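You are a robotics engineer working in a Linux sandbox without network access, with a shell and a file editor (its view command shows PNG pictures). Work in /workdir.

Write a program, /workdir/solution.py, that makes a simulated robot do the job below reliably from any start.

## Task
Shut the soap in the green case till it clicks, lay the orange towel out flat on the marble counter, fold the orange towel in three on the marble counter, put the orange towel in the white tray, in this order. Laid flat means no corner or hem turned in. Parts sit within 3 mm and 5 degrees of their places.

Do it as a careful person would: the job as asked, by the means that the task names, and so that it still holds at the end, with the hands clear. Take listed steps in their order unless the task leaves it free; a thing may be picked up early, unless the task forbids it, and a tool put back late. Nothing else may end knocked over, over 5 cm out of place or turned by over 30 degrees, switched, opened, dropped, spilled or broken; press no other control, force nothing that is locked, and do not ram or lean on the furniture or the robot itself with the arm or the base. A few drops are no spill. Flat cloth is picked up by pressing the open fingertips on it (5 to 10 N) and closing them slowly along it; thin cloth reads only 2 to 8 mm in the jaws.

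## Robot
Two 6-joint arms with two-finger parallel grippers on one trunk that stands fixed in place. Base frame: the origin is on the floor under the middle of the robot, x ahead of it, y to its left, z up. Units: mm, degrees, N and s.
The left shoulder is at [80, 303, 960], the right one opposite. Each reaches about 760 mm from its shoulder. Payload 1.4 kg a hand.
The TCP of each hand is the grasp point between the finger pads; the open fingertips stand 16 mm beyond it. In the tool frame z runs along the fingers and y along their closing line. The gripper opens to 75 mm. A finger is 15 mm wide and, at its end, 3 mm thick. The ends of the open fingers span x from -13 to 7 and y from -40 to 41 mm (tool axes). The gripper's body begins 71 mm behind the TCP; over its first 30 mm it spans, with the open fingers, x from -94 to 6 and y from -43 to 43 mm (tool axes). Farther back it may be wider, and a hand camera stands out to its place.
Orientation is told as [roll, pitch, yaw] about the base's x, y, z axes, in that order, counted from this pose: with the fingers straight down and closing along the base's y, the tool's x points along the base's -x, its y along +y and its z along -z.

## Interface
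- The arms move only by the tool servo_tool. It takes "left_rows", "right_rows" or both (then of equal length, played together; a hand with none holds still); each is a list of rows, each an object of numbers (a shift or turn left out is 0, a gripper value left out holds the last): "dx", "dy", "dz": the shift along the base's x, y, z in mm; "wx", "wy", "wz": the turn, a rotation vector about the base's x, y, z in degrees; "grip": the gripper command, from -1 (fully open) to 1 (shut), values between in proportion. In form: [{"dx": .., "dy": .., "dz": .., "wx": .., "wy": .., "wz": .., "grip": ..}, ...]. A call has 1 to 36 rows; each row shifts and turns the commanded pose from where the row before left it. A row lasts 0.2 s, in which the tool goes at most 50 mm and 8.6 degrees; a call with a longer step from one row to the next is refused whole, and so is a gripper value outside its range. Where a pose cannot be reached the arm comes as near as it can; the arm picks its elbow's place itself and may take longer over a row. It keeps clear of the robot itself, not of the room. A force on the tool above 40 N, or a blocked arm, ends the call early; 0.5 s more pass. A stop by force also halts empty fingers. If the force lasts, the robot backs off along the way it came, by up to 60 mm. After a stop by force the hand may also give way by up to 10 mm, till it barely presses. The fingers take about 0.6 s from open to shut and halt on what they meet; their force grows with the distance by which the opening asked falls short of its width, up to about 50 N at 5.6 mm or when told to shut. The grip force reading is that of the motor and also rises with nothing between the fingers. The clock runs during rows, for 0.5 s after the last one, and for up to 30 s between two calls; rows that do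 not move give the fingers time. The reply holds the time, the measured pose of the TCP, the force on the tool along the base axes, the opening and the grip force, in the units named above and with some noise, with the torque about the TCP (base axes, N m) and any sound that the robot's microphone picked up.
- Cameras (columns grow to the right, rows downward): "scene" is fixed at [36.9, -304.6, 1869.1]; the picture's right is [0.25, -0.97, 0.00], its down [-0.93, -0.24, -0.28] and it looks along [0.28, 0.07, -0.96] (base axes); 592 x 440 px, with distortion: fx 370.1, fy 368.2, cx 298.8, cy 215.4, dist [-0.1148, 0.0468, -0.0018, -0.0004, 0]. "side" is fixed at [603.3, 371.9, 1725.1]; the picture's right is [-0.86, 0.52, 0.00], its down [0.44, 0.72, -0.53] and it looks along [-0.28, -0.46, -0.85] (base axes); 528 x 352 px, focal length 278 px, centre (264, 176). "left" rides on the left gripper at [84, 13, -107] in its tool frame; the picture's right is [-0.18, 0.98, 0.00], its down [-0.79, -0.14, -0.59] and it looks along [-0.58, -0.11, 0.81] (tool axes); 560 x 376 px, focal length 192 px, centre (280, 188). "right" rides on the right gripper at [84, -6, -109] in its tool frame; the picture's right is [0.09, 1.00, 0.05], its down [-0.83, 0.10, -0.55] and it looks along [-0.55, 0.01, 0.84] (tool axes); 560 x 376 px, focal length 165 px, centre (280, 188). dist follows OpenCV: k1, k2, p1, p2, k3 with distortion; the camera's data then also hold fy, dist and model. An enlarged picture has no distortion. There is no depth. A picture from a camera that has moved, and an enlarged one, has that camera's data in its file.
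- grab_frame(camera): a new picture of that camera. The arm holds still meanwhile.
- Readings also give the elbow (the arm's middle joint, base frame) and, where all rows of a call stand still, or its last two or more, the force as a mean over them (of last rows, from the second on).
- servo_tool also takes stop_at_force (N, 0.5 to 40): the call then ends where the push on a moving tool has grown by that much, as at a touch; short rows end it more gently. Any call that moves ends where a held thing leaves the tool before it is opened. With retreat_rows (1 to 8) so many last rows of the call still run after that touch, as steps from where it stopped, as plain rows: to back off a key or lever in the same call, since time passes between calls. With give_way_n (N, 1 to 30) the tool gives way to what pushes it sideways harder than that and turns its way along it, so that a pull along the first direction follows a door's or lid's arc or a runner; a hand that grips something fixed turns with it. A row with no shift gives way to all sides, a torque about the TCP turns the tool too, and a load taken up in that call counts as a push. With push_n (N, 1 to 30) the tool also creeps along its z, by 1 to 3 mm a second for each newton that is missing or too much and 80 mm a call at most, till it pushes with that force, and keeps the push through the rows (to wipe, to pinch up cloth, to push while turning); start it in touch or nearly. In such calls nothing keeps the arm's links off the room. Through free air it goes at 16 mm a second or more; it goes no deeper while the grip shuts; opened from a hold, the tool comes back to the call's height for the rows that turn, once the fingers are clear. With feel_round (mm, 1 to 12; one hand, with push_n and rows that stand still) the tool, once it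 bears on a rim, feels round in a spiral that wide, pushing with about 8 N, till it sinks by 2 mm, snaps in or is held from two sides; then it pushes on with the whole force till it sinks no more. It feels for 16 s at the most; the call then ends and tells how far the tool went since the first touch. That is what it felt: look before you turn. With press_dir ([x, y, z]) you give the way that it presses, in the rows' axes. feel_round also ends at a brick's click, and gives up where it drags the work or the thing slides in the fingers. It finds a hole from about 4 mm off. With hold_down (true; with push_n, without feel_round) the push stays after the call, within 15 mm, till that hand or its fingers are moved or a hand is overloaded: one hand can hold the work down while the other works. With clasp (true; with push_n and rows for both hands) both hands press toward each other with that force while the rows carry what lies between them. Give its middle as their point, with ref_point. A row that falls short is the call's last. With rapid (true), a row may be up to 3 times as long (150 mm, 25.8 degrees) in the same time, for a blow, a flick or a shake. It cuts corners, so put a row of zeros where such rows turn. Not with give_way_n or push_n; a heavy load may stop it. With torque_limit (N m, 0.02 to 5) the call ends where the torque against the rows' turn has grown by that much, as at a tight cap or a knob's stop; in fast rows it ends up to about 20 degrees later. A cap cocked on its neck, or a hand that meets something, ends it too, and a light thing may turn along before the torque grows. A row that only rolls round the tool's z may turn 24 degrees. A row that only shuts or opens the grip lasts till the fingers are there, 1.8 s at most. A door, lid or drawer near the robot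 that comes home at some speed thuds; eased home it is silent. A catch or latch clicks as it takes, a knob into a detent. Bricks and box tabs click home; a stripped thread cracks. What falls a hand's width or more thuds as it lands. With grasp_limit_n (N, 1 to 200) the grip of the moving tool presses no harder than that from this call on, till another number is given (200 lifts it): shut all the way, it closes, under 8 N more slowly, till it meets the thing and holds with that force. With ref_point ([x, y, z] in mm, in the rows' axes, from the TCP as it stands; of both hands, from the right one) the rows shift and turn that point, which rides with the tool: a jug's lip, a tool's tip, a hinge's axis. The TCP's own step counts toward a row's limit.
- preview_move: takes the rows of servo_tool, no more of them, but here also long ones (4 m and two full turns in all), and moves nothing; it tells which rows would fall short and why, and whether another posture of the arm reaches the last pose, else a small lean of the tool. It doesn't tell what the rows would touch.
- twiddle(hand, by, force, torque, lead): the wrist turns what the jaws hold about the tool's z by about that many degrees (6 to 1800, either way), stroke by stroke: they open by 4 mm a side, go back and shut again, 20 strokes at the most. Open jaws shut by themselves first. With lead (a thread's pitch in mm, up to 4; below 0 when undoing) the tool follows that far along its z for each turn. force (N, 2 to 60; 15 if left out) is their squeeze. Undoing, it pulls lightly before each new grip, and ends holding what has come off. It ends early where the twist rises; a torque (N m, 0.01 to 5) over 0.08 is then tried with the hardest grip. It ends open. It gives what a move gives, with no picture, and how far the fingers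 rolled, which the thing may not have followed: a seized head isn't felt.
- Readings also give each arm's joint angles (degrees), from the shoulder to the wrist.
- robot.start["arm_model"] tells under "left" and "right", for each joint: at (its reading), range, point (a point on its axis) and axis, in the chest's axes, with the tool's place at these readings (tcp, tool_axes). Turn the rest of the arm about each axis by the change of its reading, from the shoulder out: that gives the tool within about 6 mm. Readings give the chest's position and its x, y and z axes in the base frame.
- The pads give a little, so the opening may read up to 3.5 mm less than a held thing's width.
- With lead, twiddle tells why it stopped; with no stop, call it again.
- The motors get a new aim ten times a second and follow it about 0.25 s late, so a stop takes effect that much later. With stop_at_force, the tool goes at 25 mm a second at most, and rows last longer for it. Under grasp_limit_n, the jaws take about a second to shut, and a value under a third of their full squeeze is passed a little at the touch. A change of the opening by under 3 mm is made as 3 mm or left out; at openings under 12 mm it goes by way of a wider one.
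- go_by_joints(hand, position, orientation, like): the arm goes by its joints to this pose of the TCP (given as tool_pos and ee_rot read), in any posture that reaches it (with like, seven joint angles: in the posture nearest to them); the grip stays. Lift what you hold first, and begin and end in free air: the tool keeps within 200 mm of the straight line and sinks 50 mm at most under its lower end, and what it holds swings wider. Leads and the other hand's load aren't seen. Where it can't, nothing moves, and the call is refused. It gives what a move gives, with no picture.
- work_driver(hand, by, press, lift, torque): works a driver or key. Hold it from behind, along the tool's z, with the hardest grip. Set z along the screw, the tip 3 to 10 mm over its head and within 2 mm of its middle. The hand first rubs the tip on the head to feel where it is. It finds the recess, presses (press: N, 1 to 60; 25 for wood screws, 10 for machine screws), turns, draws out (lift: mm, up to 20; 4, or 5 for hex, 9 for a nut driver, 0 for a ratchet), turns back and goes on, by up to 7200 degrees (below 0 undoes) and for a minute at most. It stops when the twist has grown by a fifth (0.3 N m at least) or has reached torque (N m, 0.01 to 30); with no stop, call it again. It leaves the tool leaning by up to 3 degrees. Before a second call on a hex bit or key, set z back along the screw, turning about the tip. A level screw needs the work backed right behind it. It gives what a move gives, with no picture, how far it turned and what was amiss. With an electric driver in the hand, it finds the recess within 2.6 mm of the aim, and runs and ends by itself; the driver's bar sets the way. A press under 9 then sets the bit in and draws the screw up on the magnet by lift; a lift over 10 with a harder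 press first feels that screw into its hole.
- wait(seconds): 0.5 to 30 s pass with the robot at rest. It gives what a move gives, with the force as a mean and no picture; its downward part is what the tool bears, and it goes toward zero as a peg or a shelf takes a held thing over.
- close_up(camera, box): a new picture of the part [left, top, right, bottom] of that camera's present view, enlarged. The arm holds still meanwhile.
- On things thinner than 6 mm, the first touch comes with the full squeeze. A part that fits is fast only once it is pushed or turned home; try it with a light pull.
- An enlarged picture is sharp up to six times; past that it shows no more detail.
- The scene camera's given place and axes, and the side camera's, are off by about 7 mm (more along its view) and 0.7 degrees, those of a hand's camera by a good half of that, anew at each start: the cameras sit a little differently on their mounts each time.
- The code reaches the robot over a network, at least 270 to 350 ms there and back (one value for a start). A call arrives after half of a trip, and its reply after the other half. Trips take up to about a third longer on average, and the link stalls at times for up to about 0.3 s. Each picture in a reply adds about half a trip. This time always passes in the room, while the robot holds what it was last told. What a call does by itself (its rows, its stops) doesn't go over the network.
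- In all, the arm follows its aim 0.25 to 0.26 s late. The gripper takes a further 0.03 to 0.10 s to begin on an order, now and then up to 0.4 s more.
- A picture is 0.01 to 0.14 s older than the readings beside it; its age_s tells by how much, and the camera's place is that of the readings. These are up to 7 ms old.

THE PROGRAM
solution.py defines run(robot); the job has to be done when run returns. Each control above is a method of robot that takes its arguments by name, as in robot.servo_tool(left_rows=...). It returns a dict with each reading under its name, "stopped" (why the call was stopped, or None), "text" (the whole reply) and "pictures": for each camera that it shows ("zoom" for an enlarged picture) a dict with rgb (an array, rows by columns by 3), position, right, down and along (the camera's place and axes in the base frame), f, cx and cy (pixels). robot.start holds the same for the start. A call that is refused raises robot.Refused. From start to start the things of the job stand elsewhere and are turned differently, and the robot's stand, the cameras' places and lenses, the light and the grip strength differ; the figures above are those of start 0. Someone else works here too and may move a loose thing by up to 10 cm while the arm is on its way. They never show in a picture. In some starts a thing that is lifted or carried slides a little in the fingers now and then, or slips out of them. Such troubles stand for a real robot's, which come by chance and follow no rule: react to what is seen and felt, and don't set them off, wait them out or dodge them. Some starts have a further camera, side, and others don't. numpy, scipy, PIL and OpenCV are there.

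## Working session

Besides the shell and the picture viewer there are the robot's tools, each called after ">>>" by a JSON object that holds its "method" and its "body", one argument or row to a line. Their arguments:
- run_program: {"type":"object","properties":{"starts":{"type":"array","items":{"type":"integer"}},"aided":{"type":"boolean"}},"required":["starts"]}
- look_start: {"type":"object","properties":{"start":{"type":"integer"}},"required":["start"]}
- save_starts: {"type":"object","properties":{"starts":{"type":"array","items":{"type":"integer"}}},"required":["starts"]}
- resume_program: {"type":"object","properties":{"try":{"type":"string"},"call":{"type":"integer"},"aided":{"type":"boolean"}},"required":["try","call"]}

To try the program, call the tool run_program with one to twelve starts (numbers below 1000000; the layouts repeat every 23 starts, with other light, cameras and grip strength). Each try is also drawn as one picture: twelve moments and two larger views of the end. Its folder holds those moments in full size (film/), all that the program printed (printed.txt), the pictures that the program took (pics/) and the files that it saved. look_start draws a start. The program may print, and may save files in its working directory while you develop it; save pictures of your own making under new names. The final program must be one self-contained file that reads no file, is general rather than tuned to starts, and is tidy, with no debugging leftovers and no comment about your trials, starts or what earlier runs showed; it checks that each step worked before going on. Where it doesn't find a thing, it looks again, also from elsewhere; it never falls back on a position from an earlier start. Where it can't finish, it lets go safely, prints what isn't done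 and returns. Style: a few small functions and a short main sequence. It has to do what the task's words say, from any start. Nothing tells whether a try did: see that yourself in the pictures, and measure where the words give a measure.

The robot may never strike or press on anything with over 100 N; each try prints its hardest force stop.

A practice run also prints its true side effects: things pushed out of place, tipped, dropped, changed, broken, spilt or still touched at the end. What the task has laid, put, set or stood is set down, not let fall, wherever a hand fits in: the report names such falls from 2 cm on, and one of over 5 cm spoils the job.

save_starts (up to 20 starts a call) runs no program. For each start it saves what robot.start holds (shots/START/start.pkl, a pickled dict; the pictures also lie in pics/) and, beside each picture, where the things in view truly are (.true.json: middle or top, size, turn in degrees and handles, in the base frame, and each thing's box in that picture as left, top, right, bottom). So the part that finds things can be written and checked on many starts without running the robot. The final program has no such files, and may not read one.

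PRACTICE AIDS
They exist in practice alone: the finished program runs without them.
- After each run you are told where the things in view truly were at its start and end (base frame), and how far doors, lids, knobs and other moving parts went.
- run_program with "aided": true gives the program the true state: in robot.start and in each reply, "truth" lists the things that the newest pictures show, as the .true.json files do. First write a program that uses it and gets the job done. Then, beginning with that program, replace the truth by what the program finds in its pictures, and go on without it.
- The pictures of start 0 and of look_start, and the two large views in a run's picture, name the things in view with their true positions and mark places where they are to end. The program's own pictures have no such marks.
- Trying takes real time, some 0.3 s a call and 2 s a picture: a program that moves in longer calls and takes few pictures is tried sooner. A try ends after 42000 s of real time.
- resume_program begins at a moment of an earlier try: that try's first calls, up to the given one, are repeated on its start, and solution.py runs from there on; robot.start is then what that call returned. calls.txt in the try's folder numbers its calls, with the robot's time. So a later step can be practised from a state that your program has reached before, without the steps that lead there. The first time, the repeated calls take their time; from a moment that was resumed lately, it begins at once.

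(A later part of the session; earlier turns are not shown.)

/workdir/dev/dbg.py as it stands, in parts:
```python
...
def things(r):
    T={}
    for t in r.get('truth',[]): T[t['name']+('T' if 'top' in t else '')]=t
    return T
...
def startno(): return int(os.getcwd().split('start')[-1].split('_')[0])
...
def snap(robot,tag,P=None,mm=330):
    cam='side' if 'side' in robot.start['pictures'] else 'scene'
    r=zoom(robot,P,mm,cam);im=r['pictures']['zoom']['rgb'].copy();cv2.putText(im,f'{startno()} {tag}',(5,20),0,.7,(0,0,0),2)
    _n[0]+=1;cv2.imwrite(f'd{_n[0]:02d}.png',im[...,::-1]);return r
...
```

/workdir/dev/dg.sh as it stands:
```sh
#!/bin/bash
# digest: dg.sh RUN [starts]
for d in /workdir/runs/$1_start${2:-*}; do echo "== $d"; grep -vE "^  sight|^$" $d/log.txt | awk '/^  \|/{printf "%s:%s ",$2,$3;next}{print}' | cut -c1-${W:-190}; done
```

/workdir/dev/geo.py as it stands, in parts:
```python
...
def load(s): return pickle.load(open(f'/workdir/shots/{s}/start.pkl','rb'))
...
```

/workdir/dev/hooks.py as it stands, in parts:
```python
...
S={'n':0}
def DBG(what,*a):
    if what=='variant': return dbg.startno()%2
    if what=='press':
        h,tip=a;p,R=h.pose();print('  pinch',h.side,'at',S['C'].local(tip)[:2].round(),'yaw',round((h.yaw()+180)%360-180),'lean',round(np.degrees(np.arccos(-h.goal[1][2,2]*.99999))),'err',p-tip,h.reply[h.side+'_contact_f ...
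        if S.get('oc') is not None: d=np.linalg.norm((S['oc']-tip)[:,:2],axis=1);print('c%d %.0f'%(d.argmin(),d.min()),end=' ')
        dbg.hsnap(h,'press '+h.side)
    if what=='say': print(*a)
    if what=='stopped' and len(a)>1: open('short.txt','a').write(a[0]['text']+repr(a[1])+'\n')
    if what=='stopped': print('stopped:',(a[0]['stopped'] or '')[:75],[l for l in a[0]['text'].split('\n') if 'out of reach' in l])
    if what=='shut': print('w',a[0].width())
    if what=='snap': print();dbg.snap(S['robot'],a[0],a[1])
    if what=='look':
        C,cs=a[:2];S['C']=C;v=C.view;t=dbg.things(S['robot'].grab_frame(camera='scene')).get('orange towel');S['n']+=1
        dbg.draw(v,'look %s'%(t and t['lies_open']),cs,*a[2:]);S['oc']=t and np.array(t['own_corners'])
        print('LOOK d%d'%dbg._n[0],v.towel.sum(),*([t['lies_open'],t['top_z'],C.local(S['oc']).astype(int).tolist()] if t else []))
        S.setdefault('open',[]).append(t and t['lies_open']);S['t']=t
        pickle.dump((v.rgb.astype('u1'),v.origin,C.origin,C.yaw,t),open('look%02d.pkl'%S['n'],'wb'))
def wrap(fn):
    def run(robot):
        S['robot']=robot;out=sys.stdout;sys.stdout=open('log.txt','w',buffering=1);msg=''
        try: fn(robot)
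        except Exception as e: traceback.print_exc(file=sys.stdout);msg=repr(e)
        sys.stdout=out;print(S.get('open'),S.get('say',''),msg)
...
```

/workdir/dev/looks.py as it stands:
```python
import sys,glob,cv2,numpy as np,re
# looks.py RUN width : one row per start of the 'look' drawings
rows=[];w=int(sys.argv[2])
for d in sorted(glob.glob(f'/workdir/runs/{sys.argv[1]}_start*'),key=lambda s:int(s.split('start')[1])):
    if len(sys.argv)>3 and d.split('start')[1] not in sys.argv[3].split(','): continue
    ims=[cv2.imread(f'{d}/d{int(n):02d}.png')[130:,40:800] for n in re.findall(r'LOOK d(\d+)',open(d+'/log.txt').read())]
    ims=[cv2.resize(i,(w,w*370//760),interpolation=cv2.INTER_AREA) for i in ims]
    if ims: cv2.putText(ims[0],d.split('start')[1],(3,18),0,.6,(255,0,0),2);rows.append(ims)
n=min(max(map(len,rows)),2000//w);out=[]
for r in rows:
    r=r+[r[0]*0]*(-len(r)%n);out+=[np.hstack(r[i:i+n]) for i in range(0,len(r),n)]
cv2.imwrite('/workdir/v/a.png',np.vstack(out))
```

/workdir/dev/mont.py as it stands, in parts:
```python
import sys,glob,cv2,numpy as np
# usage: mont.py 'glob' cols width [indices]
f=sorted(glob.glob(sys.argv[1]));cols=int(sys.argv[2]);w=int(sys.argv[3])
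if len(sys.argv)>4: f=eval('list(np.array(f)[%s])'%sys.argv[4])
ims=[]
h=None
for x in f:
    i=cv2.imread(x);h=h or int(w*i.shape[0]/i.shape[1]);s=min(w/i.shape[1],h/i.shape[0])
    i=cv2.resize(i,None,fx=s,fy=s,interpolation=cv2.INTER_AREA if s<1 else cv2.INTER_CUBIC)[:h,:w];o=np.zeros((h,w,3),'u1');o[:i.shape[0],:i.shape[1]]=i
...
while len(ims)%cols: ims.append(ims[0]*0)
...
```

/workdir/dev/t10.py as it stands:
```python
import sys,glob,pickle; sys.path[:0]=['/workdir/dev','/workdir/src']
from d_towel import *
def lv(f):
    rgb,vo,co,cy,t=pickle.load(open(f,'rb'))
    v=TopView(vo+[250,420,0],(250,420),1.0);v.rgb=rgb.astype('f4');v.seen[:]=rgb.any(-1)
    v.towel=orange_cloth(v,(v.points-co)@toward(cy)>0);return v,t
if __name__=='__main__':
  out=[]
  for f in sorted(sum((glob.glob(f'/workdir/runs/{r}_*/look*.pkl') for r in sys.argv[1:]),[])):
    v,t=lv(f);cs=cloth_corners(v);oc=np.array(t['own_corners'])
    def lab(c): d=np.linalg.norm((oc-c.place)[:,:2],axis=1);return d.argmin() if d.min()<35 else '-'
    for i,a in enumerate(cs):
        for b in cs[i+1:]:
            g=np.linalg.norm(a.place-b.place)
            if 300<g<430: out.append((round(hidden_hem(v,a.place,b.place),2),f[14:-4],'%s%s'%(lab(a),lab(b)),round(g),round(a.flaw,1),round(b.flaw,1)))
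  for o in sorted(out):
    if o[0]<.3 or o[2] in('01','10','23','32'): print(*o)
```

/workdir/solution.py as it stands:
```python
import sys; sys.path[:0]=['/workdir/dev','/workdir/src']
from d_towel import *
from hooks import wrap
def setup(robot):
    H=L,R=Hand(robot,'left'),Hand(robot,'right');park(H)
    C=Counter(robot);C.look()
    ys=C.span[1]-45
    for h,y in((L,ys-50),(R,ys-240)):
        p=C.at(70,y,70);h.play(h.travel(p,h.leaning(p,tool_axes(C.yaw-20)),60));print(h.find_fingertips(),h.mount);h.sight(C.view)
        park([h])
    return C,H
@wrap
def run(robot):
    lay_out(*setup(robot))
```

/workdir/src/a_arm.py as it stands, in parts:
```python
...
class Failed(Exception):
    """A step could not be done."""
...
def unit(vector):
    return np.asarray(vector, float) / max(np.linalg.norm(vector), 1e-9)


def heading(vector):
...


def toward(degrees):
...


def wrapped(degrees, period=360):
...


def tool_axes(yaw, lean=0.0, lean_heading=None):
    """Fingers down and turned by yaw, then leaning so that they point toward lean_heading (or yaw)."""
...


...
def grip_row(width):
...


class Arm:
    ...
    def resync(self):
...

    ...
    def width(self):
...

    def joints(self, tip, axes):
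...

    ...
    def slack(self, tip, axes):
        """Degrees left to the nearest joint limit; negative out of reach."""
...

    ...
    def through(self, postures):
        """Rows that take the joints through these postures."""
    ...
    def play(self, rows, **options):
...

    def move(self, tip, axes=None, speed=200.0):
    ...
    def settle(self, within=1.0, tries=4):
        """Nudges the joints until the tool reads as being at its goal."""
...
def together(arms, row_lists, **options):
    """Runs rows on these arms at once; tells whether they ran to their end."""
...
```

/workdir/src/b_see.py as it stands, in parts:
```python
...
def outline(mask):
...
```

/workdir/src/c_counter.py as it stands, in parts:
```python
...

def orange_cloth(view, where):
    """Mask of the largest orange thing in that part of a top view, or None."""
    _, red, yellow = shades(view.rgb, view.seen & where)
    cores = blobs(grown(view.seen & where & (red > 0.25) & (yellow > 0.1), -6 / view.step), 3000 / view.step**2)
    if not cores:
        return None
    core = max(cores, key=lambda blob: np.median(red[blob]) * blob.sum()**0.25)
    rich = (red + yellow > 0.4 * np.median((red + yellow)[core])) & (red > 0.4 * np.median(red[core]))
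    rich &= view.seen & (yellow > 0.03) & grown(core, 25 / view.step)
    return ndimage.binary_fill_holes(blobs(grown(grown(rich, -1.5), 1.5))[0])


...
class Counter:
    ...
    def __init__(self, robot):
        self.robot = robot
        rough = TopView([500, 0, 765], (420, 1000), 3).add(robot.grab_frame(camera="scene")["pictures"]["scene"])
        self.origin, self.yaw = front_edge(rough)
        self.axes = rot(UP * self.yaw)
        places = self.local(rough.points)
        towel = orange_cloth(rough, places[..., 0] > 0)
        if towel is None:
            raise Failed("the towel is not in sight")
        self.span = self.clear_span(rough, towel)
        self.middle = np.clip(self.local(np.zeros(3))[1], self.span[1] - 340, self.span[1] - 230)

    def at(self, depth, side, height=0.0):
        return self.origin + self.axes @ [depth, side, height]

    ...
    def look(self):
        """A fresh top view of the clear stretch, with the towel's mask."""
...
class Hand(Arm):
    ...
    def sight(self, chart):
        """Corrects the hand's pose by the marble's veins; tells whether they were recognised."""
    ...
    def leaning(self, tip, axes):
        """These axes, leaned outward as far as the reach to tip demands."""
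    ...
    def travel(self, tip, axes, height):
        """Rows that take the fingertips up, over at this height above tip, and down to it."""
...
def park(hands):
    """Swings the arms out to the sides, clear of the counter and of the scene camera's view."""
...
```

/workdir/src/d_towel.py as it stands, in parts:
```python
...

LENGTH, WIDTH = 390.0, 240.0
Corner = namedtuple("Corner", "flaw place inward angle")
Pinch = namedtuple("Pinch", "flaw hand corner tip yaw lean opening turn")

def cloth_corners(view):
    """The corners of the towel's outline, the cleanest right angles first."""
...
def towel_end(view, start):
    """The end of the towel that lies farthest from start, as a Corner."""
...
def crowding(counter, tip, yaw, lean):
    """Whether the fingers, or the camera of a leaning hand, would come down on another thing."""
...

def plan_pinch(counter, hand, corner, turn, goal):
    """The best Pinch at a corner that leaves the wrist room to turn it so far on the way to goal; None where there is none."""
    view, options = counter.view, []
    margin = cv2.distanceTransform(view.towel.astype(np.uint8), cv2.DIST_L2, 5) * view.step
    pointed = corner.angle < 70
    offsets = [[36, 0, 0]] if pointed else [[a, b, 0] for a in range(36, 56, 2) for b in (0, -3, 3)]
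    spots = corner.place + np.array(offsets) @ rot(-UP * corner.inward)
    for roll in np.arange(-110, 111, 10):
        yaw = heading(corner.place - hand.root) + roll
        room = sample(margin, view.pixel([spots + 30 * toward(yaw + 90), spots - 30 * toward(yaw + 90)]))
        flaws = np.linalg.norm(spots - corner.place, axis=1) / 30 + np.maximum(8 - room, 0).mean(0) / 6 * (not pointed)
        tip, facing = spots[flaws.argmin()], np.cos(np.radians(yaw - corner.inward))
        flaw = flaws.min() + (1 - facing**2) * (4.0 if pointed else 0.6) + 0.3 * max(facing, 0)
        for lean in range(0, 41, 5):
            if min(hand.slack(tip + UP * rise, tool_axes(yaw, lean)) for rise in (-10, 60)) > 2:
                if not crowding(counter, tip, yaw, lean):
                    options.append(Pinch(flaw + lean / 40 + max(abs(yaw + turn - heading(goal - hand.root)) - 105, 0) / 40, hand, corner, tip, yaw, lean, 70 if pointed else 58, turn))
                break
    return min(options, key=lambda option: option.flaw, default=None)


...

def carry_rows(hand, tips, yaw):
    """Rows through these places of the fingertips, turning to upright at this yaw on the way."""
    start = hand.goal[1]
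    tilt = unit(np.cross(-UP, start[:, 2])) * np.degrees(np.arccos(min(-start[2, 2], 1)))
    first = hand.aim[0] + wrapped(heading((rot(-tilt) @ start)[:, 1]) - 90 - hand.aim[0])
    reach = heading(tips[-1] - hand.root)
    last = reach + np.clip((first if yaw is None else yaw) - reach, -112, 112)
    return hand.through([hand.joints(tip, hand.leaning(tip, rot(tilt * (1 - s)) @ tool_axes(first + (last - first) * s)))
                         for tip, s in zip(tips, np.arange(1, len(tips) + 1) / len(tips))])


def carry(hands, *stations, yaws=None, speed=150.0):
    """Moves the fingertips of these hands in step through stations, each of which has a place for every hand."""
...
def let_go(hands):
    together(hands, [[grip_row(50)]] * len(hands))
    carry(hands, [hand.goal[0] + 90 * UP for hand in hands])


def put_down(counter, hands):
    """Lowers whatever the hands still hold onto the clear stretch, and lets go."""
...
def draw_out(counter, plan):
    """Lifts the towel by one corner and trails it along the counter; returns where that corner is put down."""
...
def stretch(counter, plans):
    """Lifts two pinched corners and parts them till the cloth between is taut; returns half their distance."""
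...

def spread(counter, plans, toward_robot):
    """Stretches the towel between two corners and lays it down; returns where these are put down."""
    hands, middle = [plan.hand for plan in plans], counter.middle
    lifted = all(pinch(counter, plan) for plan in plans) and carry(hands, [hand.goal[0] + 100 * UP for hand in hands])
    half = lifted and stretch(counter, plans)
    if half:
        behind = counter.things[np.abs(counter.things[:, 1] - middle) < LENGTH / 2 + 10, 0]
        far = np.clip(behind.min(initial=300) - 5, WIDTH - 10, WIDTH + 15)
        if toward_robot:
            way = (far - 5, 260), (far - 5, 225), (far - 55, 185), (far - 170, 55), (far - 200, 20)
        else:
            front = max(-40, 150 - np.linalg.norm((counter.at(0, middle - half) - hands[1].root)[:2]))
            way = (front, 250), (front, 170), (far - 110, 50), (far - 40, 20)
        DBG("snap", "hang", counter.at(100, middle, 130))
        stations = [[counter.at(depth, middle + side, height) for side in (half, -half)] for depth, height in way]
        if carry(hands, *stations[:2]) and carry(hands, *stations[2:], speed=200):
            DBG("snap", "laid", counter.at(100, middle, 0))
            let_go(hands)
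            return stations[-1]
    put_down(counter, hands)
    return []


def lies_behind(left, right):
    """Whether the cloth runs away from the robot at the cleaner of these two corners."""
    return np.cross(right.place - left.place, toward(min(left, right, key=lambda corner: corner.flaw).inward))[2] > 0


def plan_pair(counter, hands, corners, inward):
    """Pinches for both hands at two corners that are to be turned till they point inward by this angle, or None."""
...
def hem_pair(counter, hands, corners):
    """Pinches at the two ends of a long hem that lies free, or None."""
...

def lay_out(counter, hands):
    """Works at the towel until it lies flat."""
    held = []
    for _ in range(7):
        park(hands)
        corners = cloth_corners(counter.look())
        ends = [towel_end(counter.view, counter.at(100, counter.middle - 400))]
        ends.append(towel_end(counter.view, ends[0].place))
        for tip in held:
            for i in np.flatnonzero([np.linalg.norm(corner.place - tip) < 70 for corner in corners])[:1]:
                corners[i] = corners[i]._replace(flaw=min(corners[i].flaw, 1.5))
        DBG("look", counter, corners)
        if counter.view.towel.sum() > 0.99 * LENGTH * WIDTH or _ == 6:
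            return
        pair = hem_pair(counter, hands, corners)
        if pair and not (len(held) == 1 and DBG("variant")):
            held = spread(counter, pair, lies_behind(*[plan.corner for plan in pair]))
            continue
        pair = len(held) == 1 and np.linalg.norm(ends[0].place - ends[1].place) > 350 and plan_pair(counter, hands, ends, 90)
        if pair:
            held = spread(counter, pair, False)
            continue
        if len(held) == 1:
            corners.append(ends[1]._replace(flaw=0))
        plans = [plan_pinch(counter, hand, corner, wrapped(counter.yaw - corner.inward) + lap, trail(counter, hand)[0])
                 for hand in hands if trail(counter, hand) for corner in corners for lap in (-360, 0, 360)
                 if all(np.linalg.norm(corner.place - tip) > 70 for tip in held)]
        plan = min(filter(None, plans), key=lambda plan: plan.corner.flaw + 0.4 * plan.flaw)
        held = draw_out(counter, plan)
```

View /workdir/v/a.png

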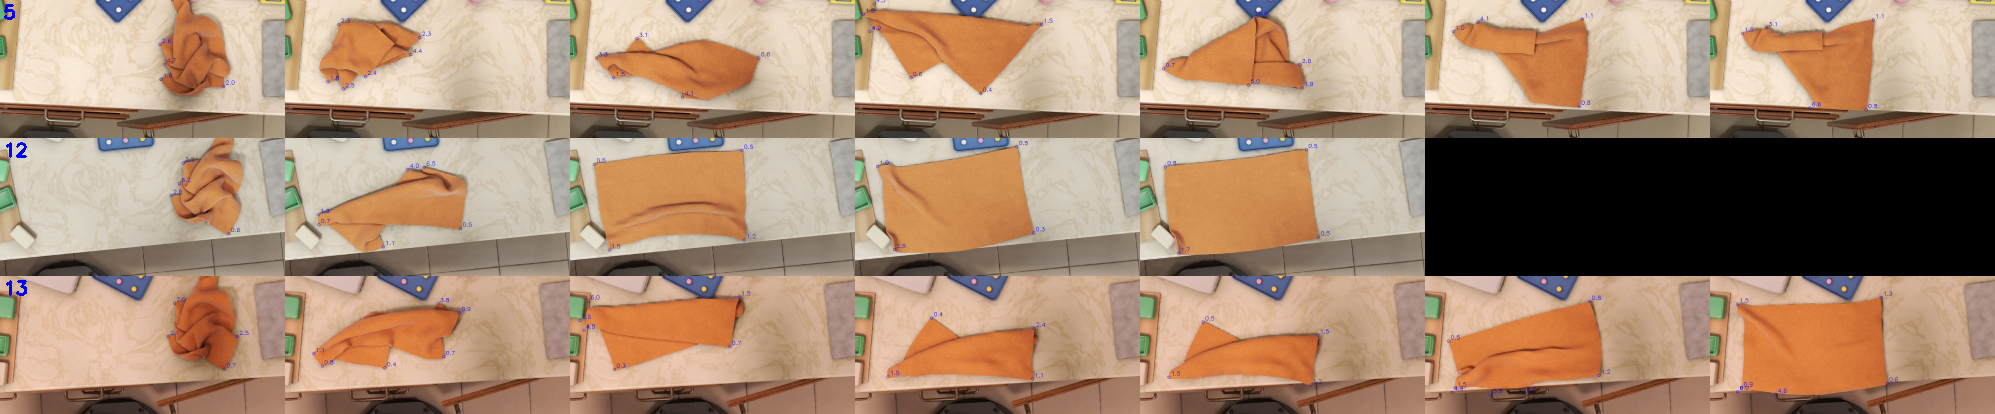

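```bash
cd /workdir; python - <<'E'
s=open('src/d_towel.py').read()
a=s.index('def plan_pinch(');b=s.index('def carry_rows(')
s=s[:a]+'''def least_lean(counter, hand, tip, yaw):
    """How far a hand turned to this yaw has to lean to set both fingertips down at tip; None if it cannot."""
    for lean in range(0, 41, 5):
        if min(hand.slack(tip + UP * rise, tool_axes(yaw, lean)) for rise in (-10, 60)) > 2:
            return None if crowding(counter, tip, yaw, lean) else lean
    return None


def plan_pinch(counter, hand, corner, turn, goal):
    """The best Pinch at a corner that leaves the wrist room to turn it so far on the way to goal, or None."""
    tip, pointed, options = corner.place + 33 * toward(corner.inward), corner.angle < 75, []
    for yaw in heading(tip - hand.root) + np.arange(-110, 111, 10):
        lean, facing = least_lean(counter, hand, tip, yaw), np.cos(np.radians(yaw - corner.inward))
        if lean is not None:
            flaw = (1 - facing**2) * (4.0 if pointed else 1.5) + 0.3 * max(facing, 0) + lean / 40
            flaw += max(abs(yaw + turn - heading(goal - hand.root)) - 105, 0) / 40
            options.append(Pinch(flaw, hand, corner, tip, yaw, lean, 64 if pointed else 56, turn))
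    return min(options, key=lambda option: option.flaw, default=None)


def press(counter, hand, tip, axes, opening):
    """Sets the open fingertips down on the cloth."""
    rows = hand.travel(tip + 60 * UP, axes, 70)
    hand.play([rows[0] | grip_row(opening)] + rows[1:])
    hand.sight(counter.view)
    hand.move(tip + 25 * UP, axes, 100)
    hand.settle(2.5, 2)
    hand.move(tip - 2 * UP, speed=50)
    DBG("press", hand, tip)


def pinch(counter, plan):
    """Presses the open fingertips on the cloth and shuts them along it; tells whether they hold it."""
    hand = plan.hand
    press(counter, hand, plan.tip, tool_axes(plan.yaw, plan.lean), plan.opening)
    if not hand.play([grip_row(plan.opening * share) for share in (0.75, 0.5, 0.25, 0)], grasp_limit_n=200):
        hand.play([grip_row(0)])
    DBG("shut", hand)
    return hand.width() > 2.4


'''+s[b:]
a=s.index('def spread(');b=s.index('def lies_behind(')
s=s[:a]+'''def spread(counter, plans, toward_robot):
    """Stretches the towel between two corners and lays it down; returns where these are put down."""
    hands, far = [plan.hand for plan in plans], counter.far
    lifted = all(pinch(counter, plan) for plan in plans) and carry(hands, [hand.goal[0] + 100 * UP for hand in hands])
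    half = lifted and stretch(counter, plans)
    if half:
        sides = min(counter.middle, counter.span[1] - 65 - half) + np.array([half, -half])
        roots = [counter.local(hand.root) for hand in hands]
        nearest = max(root[0] + np.sqrt(max(150**2 - (side - root[1])**2, 0)) for root, side in zip(roots, sides))
        farthest = [max(root[0] + np.sqrt(max(630**2 - (side - root[1])**2, 0)), 60) for root, side in zip(roots, sides)]
        if toward_robot:
            way, farthest = [(far - 5, 260), (far - 5, 225), (far - 65, 185), (far - 190, 50), (far - 220, 20)], [far, far]
        else:
            way = (max(nearest, -40), 250), (max(nearest, -40), 170), (far - 100, 50), (far - 30, 20)
        stations = [[counter.at(min(depth, limit), side, height) for side, limit in zip(sides, farthest)]
                    for depth, height in way]
        DBG("snap", "hang", counter.at(100, sides.mean(), 130))
        if carry(hands, *stations[:2]) and carry(hands, *stations[2:], speed=200):
            carry(hands, [tip - 18 * UP for tip in stations[-1]], speed=60)
            let_go(hands)
            return stations[-1]
    put_down(counter, hands)
    return []


'''+s[b:]
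s=s.replace("[[grip_row(50)]]","[[grip_row(58)]]")
a=s.index('def lay_out(')
s=s[:a]+'''def rectangle(counter):
    """The Oblong that the towel's outline makes; its gap is how far the cloth stays from the worst corner."""
    view = counter.view
    points = view.points[view.towel]
    angle = counter.yaw + wrapped(cv2.minAreaRect(outline(view.towel))[2] - counter.yaw, 90)
    local = (points - points.mean(0)) @ rot(UP * angle)
    size = np.sqrt(12) * local.std(0)
    gap = max((size.sum() / 2 - (local @ [a, b, 0]).max()) / np.sqrt(2) for a in (1, -1) for b in (1, -1))
    return Oblong(points.mean(0), angle, size[0], size[1], gap)


def slide(counter, hands, spot, shift):
    """Presses on the cloth at a spot and slides it over the marble."""
    hand = min(hands, key=lambda hand: max(np.linalg.norm(place - hand.root) for place in (spot, spot + shift)))
    outer = max(spot, spot + shift, key=lambda place: np.linalg.norm(place - hand.root))
    press(counter, hand, spot, hand.leaning(outer, tool_axes(heading(outer - hand.root))), 75)
    hand.move(hand.goal[0] + shift + 5 * unit(shift), speed=60)
    carry([hand], [hand.goal[0] + 90 * UP])


def lay_out(counter, hands):
    """Works at the towel until it lies flat."""
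    held, smoothed = [], False
    for _ in range(9):
        park(hands)
        corners, shape = cloth_corners(counter.look()), rectangle(counter)
        ends = [towel_end(counter.view, counter.at(100, counter.middle - 400))]
        ends.append(towel_end(counter.view, ends[0].place))
        for tip in held:
            for i in np.flatnonzero([np.linalg.norm(corner.place - tip) < 70 for corner in corners])[:1]:
                corners[i] = corners[i]._replace(flaw=min(corners[i].flaw, 1.5))
        DBG("look", counter, corners)
        DBG("say", "  rect", counter.local(shape.middle), np.array(shape[1:]))
        if _ == 8:
            raise Failed("the towel does not lie flat")
        if shape.gap < 14 and shape.deep > WIDTH - 35 and shape.wide > LENGTH - 20:
            lack = counter.far - counter.local(shape.middle)[0] - shape.deep / 2
            if lack > 12 and not smoothed:
                away, smoothed = toward(shape.yaw), True
                slide(counter, hands, shape.middle + (shape.deep / 2 - 25) * away, lack * away)
                continue
            if shape.deep * shape.wide > 0.97 * LENGTH * WIDTH:
                return
        smoothed = False
        pair = hem_pair(counter, hands, corners)
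        if pair:
            held = spread(counter, pair, lies_behind(*[plan.corner for plan in pair]))
            continue
        pair = len(held) == 1 and np.linalg.norm(ends[0].place - ends[1].place) > 350 and plan_pair(counter, hands, ends, 90)
        if pair:
            held = spread(counter, pair, False)
            continue
        if len(held) == 1:
            corners.append(ends[1]._replace(flaw=0))
        plans = [plan_pinch(counter, hand, corner, wrapped(counter.yaw - corner.inward) + lap, trail(counter, hand)[0])
                 for hand in hands if trail(counter, hand) for corner in corners for lap in (-360, 0, 360)
                 if all(np.linalg.norm(corner.place - tip) > 70 for tip in held)]
        plan = min(filter(None, plans), key=lambda plan: plan.corner.flaw + 0.4 * plan.flaw)
        held = draw_out(counter, plan)
'''
s=s.replace('''Pinch = namedtuple''','''Oblong = namedtuple("Oblong", "middle yaw deep wide gap")
Pinch = namedtuple''').replace("LENGTH, WIDTH = 390.0, 240.0\n","")
open('src/d_towel.py','w').write(s)
s=open('src/c_counter.py').read()
s=s.replace('''self.span[1] - 230)
''','''self.span[1] - 230)
        behind = self.things[np.abs(self.things[:, 1] - self.middle) < LENGTH / 2 + 10, 0]
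        self.far = np.clip(behind.min(initial=300) - 5, WIDTH - 5, WIDTH + 20)
''').replace('''def orange_cloth''','''LENGTH, WIDTH = 390.0, 240.0                 # of the towel


def orange_cloth''')
open('src/c_counter.py','w').write(s)
open('src/e_fold.py','w').write('''from d_towel import *


def fold_over(counter, hands, hem, way, length):
    """Turns the end of the towel over like a page, so that the middle of its hem goes this far along way."""
    hand = min(hands, key=lambda hand: max(np.linalg.norm(place - hand.root) for place in (hem, hem + length * way)))
    yaw = counter.yaw + wrapped(heading(way) + 90 - counter.yaw, 180)
    tip = hem + 18 * way
    lean = least_lean(counter, hand, tip, yaw)
    if not pinch(counter, Pinch(0, hand, None, tip, yaw, lean, 48, 0)):
        return False
    postures = []
    for angle in np.radians(np.arange(10, 171, 8)):
        tip = hem + length / 2 * way + (length / 2 - 35) * (np.sin(angle) * UP - np.cos(angle) * way) + 5 * angle * UP
        axes = rot(np.cross(UP, way) * 50 * np.sin(angle / 2)**2) @ tool_axes(yaw, lean)
        postures.append(hand.joints(tip, hand.leaning(tip, axes)))
    for part in (postures[:7], postures[7:14], postures[14:]):
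        hand.play(hand.through(part))
        DBG("snap", "fold", hem + length / 2 * way, 200)
    hand.play([grip_row(30)])
    DBG("snap", "open", hem + length / 2 * way, 200)
    hand.move(hand.goal[0] + 50 * way + 30 * UP, speed=100)
    carry([hand], [hand.goal[0] + 70 * UP])
    return True


def fold(counter, hands):
    for turn, length in ((-90, 2 * LENGTH / 3 - 8), (90, 2 * LENGTH / 3)):
        shape = rectangle(counter)
        way = toward(shape.yaw + turn)
        fold_over(counter, hands, shape.middle - shape.wide / 2 * way, way, length)
        park(hands)
        counter.look()
        DBG("look", counter, [])
        DBG("say", "  rect", counter.local(rectangle(counter).middle), np.array(rectangle(counter)[1:]))
''')
s=open('dev/hooks.py').read()
s=s.replace("dbg.snap(S['robot'],a[0],a[1])","dbg.snap(S['robot'],*a)").replace("        try: fn(robot)","""        if 'arm_model' not in robot.start:
            st=dict(robot.wait(seconds=.5));st['pictures']={c:robot.grab_frame(camera=c)['pictures'][c] for c in ('scene','left','right','side')};robot.start=st
        try: fn(robot)""")
open('dev/hooks.py','w').write(s)
s=open('solution.py').read()
s=s.replace("from d_towel","from e_fold").replace("    lay_out(*setup(robot))","    C,H=setup(robot);lay_out(C,H);fold(C,H)").replace("park(H)\n    C=","together(H,[[grip_row(75)]]*2);park(H)\n    C=")
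s=s.replace("""    ys=C.span[1]-45
""","""    ys=C.span[1]-45
    if robot.start['time_s']>5:
        import pickle,dbg
        C.span,C.middle,C.far,C.things,C.origin,C.yaw,C.axes,hs=pickle.load(open('/workdir/dev/cal%d.pkl'%dbg.startno(),'rb'))
        for h,x in zip(H,hs): h.error,h.doubt,h.mount=x;h.resync()
        return C,H
""").replace("""        park([h])
""","""        park([h])
    import pickle,dbg
    pickle.dump((C.span,C.middle,C.far,C.things,C.origin,C.yaw,C.axes,[(h.error,h.doubt,h.mount) for h in H]),open('cal.pkl','wb'))
""")
open('solution.py','w').write(s)
E
cat > dev/t11.py <<'E'
from t10 import *
class K: pass
for f in sorted(sum((glob.glob(f'/workdir/runs/{r}_*/look*.pkl') for r in sys.argv[1:]),[])):
    v,t=lv(f)
    if t['lies_open']>.68:
        c=K();c.view=v;c.yaw=pickle.load(open(f,'rb'))[3];r=rectangle(c);print(f[14:],t['lies_open'],np.round(r[1:],1),round(r.deep*r.wide/390/240,3))
E
cd dev; python t11.py 026 028
```

```text
026_start12/look03.pkl 0.77 [  7.  199.8 381.2  14.2] 0.814
026_start13/look03.pkl 0.74 [  5.2 194.8 367.2   8. ] 0.764
026_start13/look04.pkl 0.96 [  3.4 243.5 386.1   4. ] 1.004
026_start2/look03.pkl 0.75 [  0.8 198.6 377.9  24.6] 0.802
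028_start12/look03.pkl 0.89 [  4.3 223.8 392.5   4.4] 0.939
028_start12/look04.pkl 0.93 [  7.6 242.5 375.1  19.3] 0.972
028_start12/look05.pkl 0.98 [  7.1 246.4 384.4  15.2] 1.012
028_start13/look06.pkl 0.71 [ 13.2 184.3 383.4  11.9] 0.755
028_start13/look07.pkl 0.93 [  2.7 239.5 375.8   5.3] 0.961
```

>>> {"method": "run_program", "body": {
  "starts": [2,5,13],
  "aided": true
}}

```text
start 2: the program ran to its end; ended at 347 s after 175 calls; force stops 0; side effects: none; picture: runs/029_start2/film.png
truly, at the start (base frame, mm): green soap case middle [408.0, 227.0, 780.0], turned -20.0 degrees; small soap cake middle [329.0, 234.0, 781.0], turned -12.0 degrees; soap case lid middle [497.0, 213.0, 780.0], turned -7.0 degrees; orange towel middle [452.0, -304.0, 783.0], its own corners [[411.0, -213.0, 767.0], [531.0, -300.0, 767.0], [613.0, -312.0, 772.0], [331.0, -389.0, 767.0]], 36% lying open; marble counter top [416.0, 264.0, 765.0], turned -87.0 degrees; white tray top [418.0, 451.0, 768.0], turned 3.0 degrees; white tray middle [418.0, 451.0, 777.0], turned 3.0 degrees; tablet middle [571.0, -156.0, 771.0], turned 10.0 degrees; soap board middle [426.0, 216.0, 767.0], turned -11.0 degrees; tablet counting tray middle [583.0, -108.0, 769.0], turned -80.0 degrees; tablet middle [603.0, -105.0, 771.0], turned 10.0 degrees; tablet middle [610.0, -149.0, 771.0], turned 10.0 degrees; blue face flannel middle [567.0, 662.0, 770.0], its own corners [[542.0, 572.0, 767.0], [543.0, 573.0, 773.0], [520.0, 739.0, 773.0], [516.0, 739.0, 767.0]], 56% lying open; medicine cup middle [594.0, -257.0, 785.0], turned 3.0 degrees; top tablet drawer middle [393.0, 478.0, 582.0], slid to 42.6 (shut 0.0, open 380.0); comb middle [623.0, 479.0, 767.0],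 turned -89.0 degrees
truly, at the end (base frame, mm): green soap case middle [408.0, 227.0, 780.0], turned -20.0 degrees; small soap cake middle [329.0, 234.0, 781.0], turned -12.0 degrees; soap case lid middle [497.0, 213.0, 780.0], turned -7.0 degrees; orange towel middle [409.0, -76.0, 778.0], its own corners [[479.0, -23.0, 781.0], [439.0, -117.0, 798.0], [346.0, -127.0, 787.0], [395.0, -39.0, 778.0]], 33% lying open; marble counter top [416.0, 264.0, 765.0], turned -87.0 degrees; white tray top [418.0, 451.0, 768.0], turned 3.0 degrees; white tray middle [418.0, 451.0, 777.0], turned 3.0 degrees; grey face flannel middle [452.0, -520.0, 770.0], its own corners [[557.0, -553.0, 767.0], [556.0, -552.0, 773.0], [360.0, -573.0, 773.0], [360.0, -577.0, 767.0]], 55% lying open
truly, parts that move: top tablet drawer slides from 0 (shut) to 380 (open) mm: 42.6 at the start, 42.6 to 42.6 on the way, 42.6 at the end; top hearing drawer slides from 0 (shut) to 380 (open) mm: 0 at the start, 0 to 0 on the way, 0 at the end; crusher lever turns from 0 (shut) to 80 (open) degrees: 80 at the start, 80 to 80 on the way, 80 at the end; sunday lid turns from 0 (shut) to 115 (open) degrees: -0 at the start, -0 to -0 on the way, -0 at the end; monday lid turns from 0 (shut) to 115 (open) degrees: -0 at the start, -0 to -0 on the way, -0 at the end; wednesday lid turns from 0 (shut) to 115 (open) degrees: -0 at the start, -0 to -0 on the way, -0 at the end; thursday lid turns from 0 (shut) to 115 (open) degrees: -0 at the start, -0 to -0 on the way, -0 at the end; water thermometer power button slides from 0 (shut) to 3 (open) mm: -0 at the start, -0 to -0 on the way, -0 at the end
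[0.36, 0.47, 0.56, 0.9, 0.96, 0.65, 0.33]

start 5: the program ran to its end; ended at 443 s after 218 calls; force stops 0; side effects: none; picture: runs/029_start5/film.png
truly, at the start (base frame, mm): green soap case middle [463.0, 137.0, 782.0], turned 6.0 degrees; small soap cake middle [373.0, 161.0, 783.0], turned -124.0 degrees; soap case lid middle [558.0, 140.0, 782.0], turned -164.0 degrees; orange towel middle [446.0, -393.0, 785.0], its own corners [[384.0, -315.0, 769.0], [524.0, -375.0, 769.0], [597.0, -343.0, 774.0], [364.0, -482.0, 772.0]], 33% lying open; marble counter top [483.0, 144.0, 766.0], turned -92.0 degrees; white tray top [509.0, 324.0, 770.0], turned -4.0 degrees; white tray middle [509.0, 324.0, 779.0], turned -4.0 degrees; tablet counting tray middle [615.0, -221.0, 771.0], turned -46.0 degrees; soap board middle [478.0, 122.0, 769.0], turned -5.0 degrees; tablet middle [632.0, -267.0, 773.0], turned 44.0 degrees; tablet middle [660.0, -239.0, 773.0], turned 44.0 degrees; medicine cup middle [608.0, -392.0, 787.0], turned -2.0 degrees
truly, at the end (base frame, mm): green soap case middle [463.0, 137.0, 782.0], turned 6.0 degrees; small soap cake middle [373.0, 161.0, 783.0], turned -124.0 degrees; soap case lid middle [558.0, 140.0, 782.0], turned -164.0 degrees; orange towel middle [411.0, -177.0, 777.0], its own corners [[441.0, -348.0, 770.0], [448.0, -120.0, 769.0], [422.0, 54.0, 788.0], [379.0, -285.0, 769.0]], 44% lying open; marble counter top [483.0, 144.0, 766.0], turned -92.0 degrees; white tray top [509.0, 324.0, 770.0], turned -4.0 degrees; grey face flannel middle [442.0, -640.0, 772.0], its own corners [[544.0, -683.0, 769.0], [543.0, -682.0, 775.0], [345.0, -684.0, 775.0], [345.0, -688.0, 769.0]], 55% lying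 open
truly, parts that move: top hearing drawer slides from 0 (shut) to 380 (open) mm: 35.8 at the start, 35.8 to 35.8 on the way, 35.8 at the end; crusher lever turns from 0 (shut) to 80 (open) degrees: 80 at the start, 80 to 80 on the way, 80 at the end; thursday lid turns from 0 (shut) to 115 (open) degrees: -0 at the start, -0 to -0 on the way, -0 at the end; wednesday lid turns from 0 (shut) to 115 (open) degrees: -0 at the start, -0 to -0 on the way, -0 at the end; water thermometer power button slides from 0 (shut) to 3 (open) mm: -0 at the start, -0 to -0 on the way, -0 at the end; saturday lid turns from 0 (shut) to 115 (open) degrees: -0 at the start, -0 to -0 on the way, -0 at the end; middle hearing drawer slides from 0 (shut) to 380 (open) mm: 58.3 at the start, 58.3 to 58.3 on the way, 58.3 at the end; friday lid turns from 0 (shut) to 115 (open) degrees: -0 at the start, -0 to -0 on the way, -0 at the end
[0.33, 0.35, 0.36, 0.62, 0.96, 0.55, 0.71, 0.64, 0.44]  Failed('the towel does not lie flat')

start 13: the program ran to its end; ended at 227 s after 126 calls; force stops 0; side effects: none; picture: runs/029_start13/film.png
truly, at the start (base frame, mm): green soap case middle [385.0, 215.0, 773.0], turned -7.0 degrees; small soap cake middle [307.0, 197.0, 775.0], turned -96.0 degrees; soap case lid middle [485.0, 198.0, 774.0], turned 173.0 degrees; orange towel middle [443.0, -338.0, 776.0], its own corners [[409.0, -248.0, 761.0], [522.0, -342.0, 761.0], [605.0, -348.0, 766.0], [321.0, -403.0, 762.0]], 33% lying open; marble counter top [415.0, 237.0, 758.0], turned -86.0 degrees; white tray top [417.0, 397.0, 762.0], turned 0.0 degrees; white tray middle [417.0, 397.0, 770.0], turned 0.0 degrees; tablet counting tray middle [574.0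, -128.0, 763.0], turned -117.0 degrees; soap board middle [408.0, 211.0, 761.0], turned -5.0 degrees; medicine cup middle [595.0, -283.0, 778.0], turned 4.0 degrees; blue face flannel middle [564.0, 636.0, 763.0], its own corners [[539.0, 546.0, 761.0], [540.0, 547.0, 766.0], [516.0, 713.0, 766.0], [513.0, 712.0, 761.0]], 56% lying open; tablet crusher middle [586.0, 91.0, 791.0], turned -19.0 degrees; crusher lever middle [610.0, 161.0, 902.0], turned to 80.0 degrees (shut 0.0, open 80.0); comb middle [627.0, 414.0, 760.0], turned -90.0 degrees; medicine cup middle [665.0, -279.0, 778.0], turned 4.0 degrees; top tablet drawer middle [434.0, 453.0, 576.0], slid to 0.0 (shut 0.0, open 380.0)
truly, at the end (base frame, mm): green soap case middle [385.0, 215.0, 773.0], turned -7.0 degrees; small soap cake middle [307.0, 197.0, 775.0], turned -96.0 degrees; soap case lid middle [485.0, 198.0, 774.0], turned 173.0 degrees; orange towel middle [384.0, -88.0, 774.0], its own corners [[450.0, -57.0, 775.0], [405.0, -121.0, 801.0], [328.0, -132.0, 796.0], [375.0, -19.0, 766.0]], 29% lying open; marble counter top [415.0, 237.0, 758.0], turned -86.0 degrees; white tray top [417.0, 397.0, 762.0], turned 0.0 degrees; grey face flannel middle [455.0, -547.0, 763.0], its own corners [[561.0, -579.0, 761.0], [560.0, -578.0, 766.0], [363.0, -601.0, 766.0], [363.0, -604.0, 761.0]], 55% lying open; white tray middle [417.0, 397.0, 770.0], turned 0.0 degrees
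truly, parts that move: crusher lever turns from 0 (shut) to 80 (open) degrees: 80 at the start, 80 to 80 on the way, 80 at the end; top tablet drawer slides from 0 (shut) to 380 (open) mm: 0 at the start, 0 to 0 on the way, 0 at the end; top hearing drawer slides from 0 (shut) to 380 (open) mm: 25.4 at the start, 25.4 to 25.4 on the way, 25.4 at the end; sunday lid turns from 0 (shut) to 115 (open) degrees: -0 at the start, -0 to -0 on the way, -0 at the end; monday lid turns from 0 (shut) to 115 (open) degrees: -0 at the start, -0 to -0 on the way, -0 at the end; tuesday lid turns from 0 (shut) to 115 (open) degrees: -0 at the start, -0 to -0 on the way, -0 at the end; wednesday lid turns from 0 (shut) to 115 (open) degrees: -0 at the start, -0 to -0 on the way, -0 at the end; water thermometer power button slides from 0 (shut) to 3 (open) mm: -0 at the start, -0 to -0 on the way, -0 at the end
[0.33, 0.52, 0.9, 0.97, 0.62, 0.29]
```

```bash
cd /workdir; dev/dg.sh 029 | grep -vE "no sight|^True|rect" | cut -c1-150; python dev/looks.py 029 250
```

```text
== /workdir/runs/029_start13
LOOK d1 32086 0.33 812.0 [[109, -239, -3], [216, -340, -3], [299, -351, 0], [12, -388, -2]]
  pinch right at [  58. -380.] yaw 13 lean 0 err [-0.5  1.8  3.9] 8.1 c3 47 w 5.1
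LOOK d4 50131 0.52 791.0 [[-13, -39, 1], [212, -242, 0], [5, -238, 0], [73, 132, 3]]
  pair [374.   2.]
  pair [398.  11.]
  pinch left at [110. 104.] yaw -52 lean 0 err [ 2.1 -0.1  7.1] 6.1 c3 46 w 6.6
  pinch right at [  50. -225.] yaw 32 lean 0 err [ 0.8 -0.3  3.9] 8.0 c2 47 w 4.3
294:0 310:-1 326:1 342:7 358:19 LOOK d8 87823 0.9 784.0 [[179, 129, -3], [207, -262, 1], [-27, -259, -8], [-35, 105, -46]]
  pinch right at [188. -76.] yaw 27 lean 2 err [1.3 1.4 6.3] 5.3 c1 188 LOOK d10 93865 0.97 775.0 [[196, 129, -3], [222, -261, 1], [-20, -264, -1], [-
  pinch right at [108.  96.] yaw 4 lean 5 err [-0.6  0.1  9.2] 6.0 c0 95 w 3.5
LOOK d16 60671 0.62 803.0 [[154, -38, 12], [224, -243, 1], [-15, -262, -1], [86, 4, 2]]
  pinch right at [ 111. -238.] yaw 6 lean 0 err [ 0.3 -1.7  4.4] 6.8 c1 113 w 4.3
LOOK d22 27998 0.29 804.0 [[162, -51, 9], [113, -112, 35], [35, -118, 30], [89, -8, 0]]
== /workdir/runs/029_start2
LOOK d1 35099 0.36 821.0 [[131, -206, 2], [247, -298, 2], [328, -314, 7], [43, -378, 2]]
  pinch right at [  67. -366.] yaw 25 lean 0 err [-0.1 -0.9  6.7] 7.4 c3 26 w 5.7
LOOK d4 46255 0.47 797.0 [[13, -64, 3], [203, -262, 14], [74, -145, 2], [93, 135, 20]]
  pinch left at [101. 106.] yaw -74 lean 0 err [-1.1 -0.3  4.1] 8.8 c3 30 w 6.5
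  pinch right at [ 135. -250.] yaw -93 lean 0 err [0.1 0.2 7.2] 9.6 c1 70 w 7.5
317:1 333:2 349:0 365:2 381:4 397:6 413:12 LOOK d8 55727 0.56 791.0 [[69, 13, 2], [179, -291, 3], [94, -229, 8], [259, 100, 24]]
  pair [382.  41.]
  pair [375.   5.]
  pinch left at [260.  67.] yaw -97 lean 15 err [-0.9 -2.   7.2] 6.2 c3 33 w 4.2
  pinch right at [ 123. -228.] yaw 11 lean 0 err [0.2 1.1 7.6] 9.1 c2 29 w 4.7
285:0 301:2 317:2 333:9 349:20 LOOK d12 88464 0.9 793.0 [[221, 143, 2], [248, -252, 3], [8, -241, 7], [-9, 107, -2]]
  pair [398.   9.]
  pair [352.   1.]
  pinch left at [200. 117.] yaw -125 lean 0 err [-0.7 -1.1  6.6] 4.2 c0 34 w 6.0
  pinch right at [ 220. -232.] yaw -42 lean 0 err [-0.2 -0.4  7.1] 8.4 c1 35 w 5.7
309:-4 325:-4 341:-4 357:7 373:19 LOOK d16 94819 0.96 774.0 [[249, 126, 3], [271, -248, 6], [36, -271, 7], [14, 120, 3]]
  pinch right at [122. 104.] yaw 6 lean 15 err [-0.6  0.9 10.8] 8.5 c3 109 w 3.9
LOOK d22 64132 0.65 798.0 [[207, -13, 15], [270, -248, 5], [29, -261, 7], [122, -18, 17]]
  pinch right at [ 138. -240.] yaw 5 lean 0 err [ 2.3 -0.4  6.9] 8.6 c2 111 w 4.2
LOOK d28 32336 0.33 808.0 [[208, -19, 16], [164, -111, 33], [70, -117, 22], [123, -31, 13]]
== /workdir/runs/029_start5
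LOOK d1 32398 0.33 820.0 [[80, -317, 4], [222, -371, 4], [294, -335, 9], [67, -484, 7]]
  pinch right at [  73. -372.] yaw -102 lean 0 err [ 1.5 -0.7 12. ] 13.8 c0 55 w 8.1
LOOK d4 33863 0.35 821.0 [[50, 6, 9], [7, -239, 4], [107, -105, 5], [201, -95, 4]]
  pinch right at [  71. -245.] yaw 110 lean 0 err [ 7.6 -0.4 10.7] 11.1 c1 64 w 8.5
LOOK d7 35247 0.36 806.0 [[107, -260, 4], [69, 6, 5], [102, -47, 4], [87, -290, 4]]
  pinch left at [95. -7.] yaw 49 lean 0 err [ 1.3 -1.5  8. ] 8.4 c1 29 w 8.1
  pinch right at [ 142. -333.] yaw -65 lean 0 err [-0.9 -0.1  6.9] 8.5 c3 70 w 6.7
290:-1 306:-2 322:-3 338:3 354:13 LOOK d11 61569 0.62 793.0 [[163, -337, 4], [185, 52, 4], [81, 26, 4], [122, -353, 4]]
  pair [384.   1.]
  pair [411.  74.]
  pair [394.   1.]
  pair [412.  67.]
  pinch left at [105. -16.] yaw -51 lean 0 err [-0.2 -0.9  7. ] 5.0 c2 49 w 4.4
  pinch right at [ 137. -346.] yaw -97 lean 0 err [ 2.4 -0.6  9.8] 8.4 c3 16 w 3.3
291:-1 307:-1 323:0 339:1 355:12 LOOK d15 92645 0.96 791.0 [[210, -364, 4], [171, 14, 4], [-15, 26, 0], [-17, -357, -23]]
  pinch right at [ 185. -361.] yaw 102 lean 0 err [-0.  -1.3  7.4] 6.4 c0 25 w 4.4
LOOK d18 53568 0.55 806.0 [[83, 41, 31], [10, -333, 4], [198, -381, 4], [58, -115, 4]]
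  pair [387.   1.]
  pinch left at [99. -9.] yaw -81 lean 0 err [2.  0.1 3.9] 4.4 c0 52 w 6.7
  pinch right at [  38. -335.] yaw 34 lean 0 err [-0.5  0.4  8.4] 11.7 c1 27 w 5.2
292:-1 308:-1 324:6 340:14 LOOK d22 68002 0.71 802.0 [[-10, 37, 20], [12, -332, 4], [211, -334, 4], [81, -39, 4]]
  pair [415.  75.]
  pair [360.   2.]
  pinch left at [ 26. -20.] yaw -48 lean 0 err [ 0.4 -0.   3.9] 5.6 c3 59 w 8.1
  pinch right at [  20. -333.] yaw -116 lean 0 err [ 6.7 -0.9  7. ] 12.6 c1 7 w 6.7
273:1 289:-2 305:-1 321:1 337:12 LOOK d26 61728 0.64 806.0 [[-39, -21, -31], [18, -323, 4], [183, -315, 4], [87, -25, 9]]
  pair [384.  60.]
  pinch right at [ 156. -313.] yaw 108 lean 0 err [ 0.  -0.3  7.8] 8.7 c2 27 w 7.8
LOOK d29 43245 0.44 805.0 [[138, -347, 5], [135, -119, 4], [102, 53, 23], [73, -287, 4]]
Traceback (most recent call last):
  File "/workdir/dev/hooks.py", line 26, in run
    try: fn(robot)
         ~~^^^^^^^
  File "solution.py", line 21, in run
    C,H=setup(robot);lay_out(C,H);fold(C,H)
                     ~~~~~~~^^^^^
  File "/workdir/src/d_towel.py", line 263, in lay_out
    raise Failed("the towel does not lie flat")
a_arm.Failed: the towel does not lie flat
```

View /workdir/v/a.png

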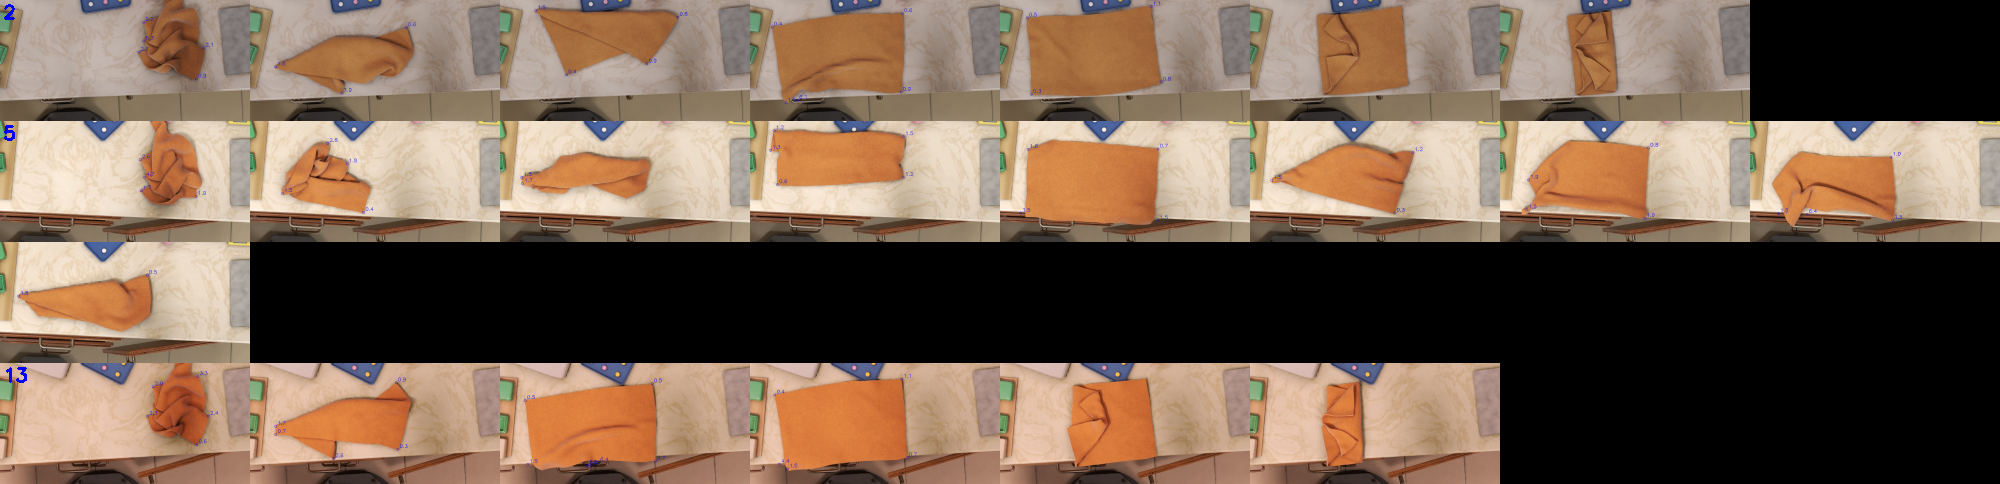

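```bash
cd /workdir; python dev/mont.py 'runs/029_start2/d*.png' 3 560 '[17,18,19,20,21,27]'; grep -c . runs/029_start2/calls.txt;  awk '{printf "%s:%s ",$1,substr($4,1,2)}' runs/029_start13/calls.txt | cut -c350-
```

```text
6
175
e 61:se 62:se 63:se 64:se 65:se 66:cl 67:cl 68:cl 69:gr 70:se 71:gr 72:se 73:se 74:se 75:se 76:cl 77:se 78:se 79:se 80:cl 81:cl 82:cl 83:gr 84:se 85:gr 86:se 87:se 88:cl 89:se 90:se 91:cl 92:se 93:cl 94:se 95:cl 96:se 97:cl 98:se 99:se 100:se 101:cl 102:cl 103:cl 104:gr 105:se 106:gr 107:se 108:se 109:se 110:cl 111:se 112:se 113:cl 114:se 115:cl 116:se 117:cl 118:se 119:cl 120:se 121:se 122:se 123:cl 124:cl 125:cl 126:gr 
```

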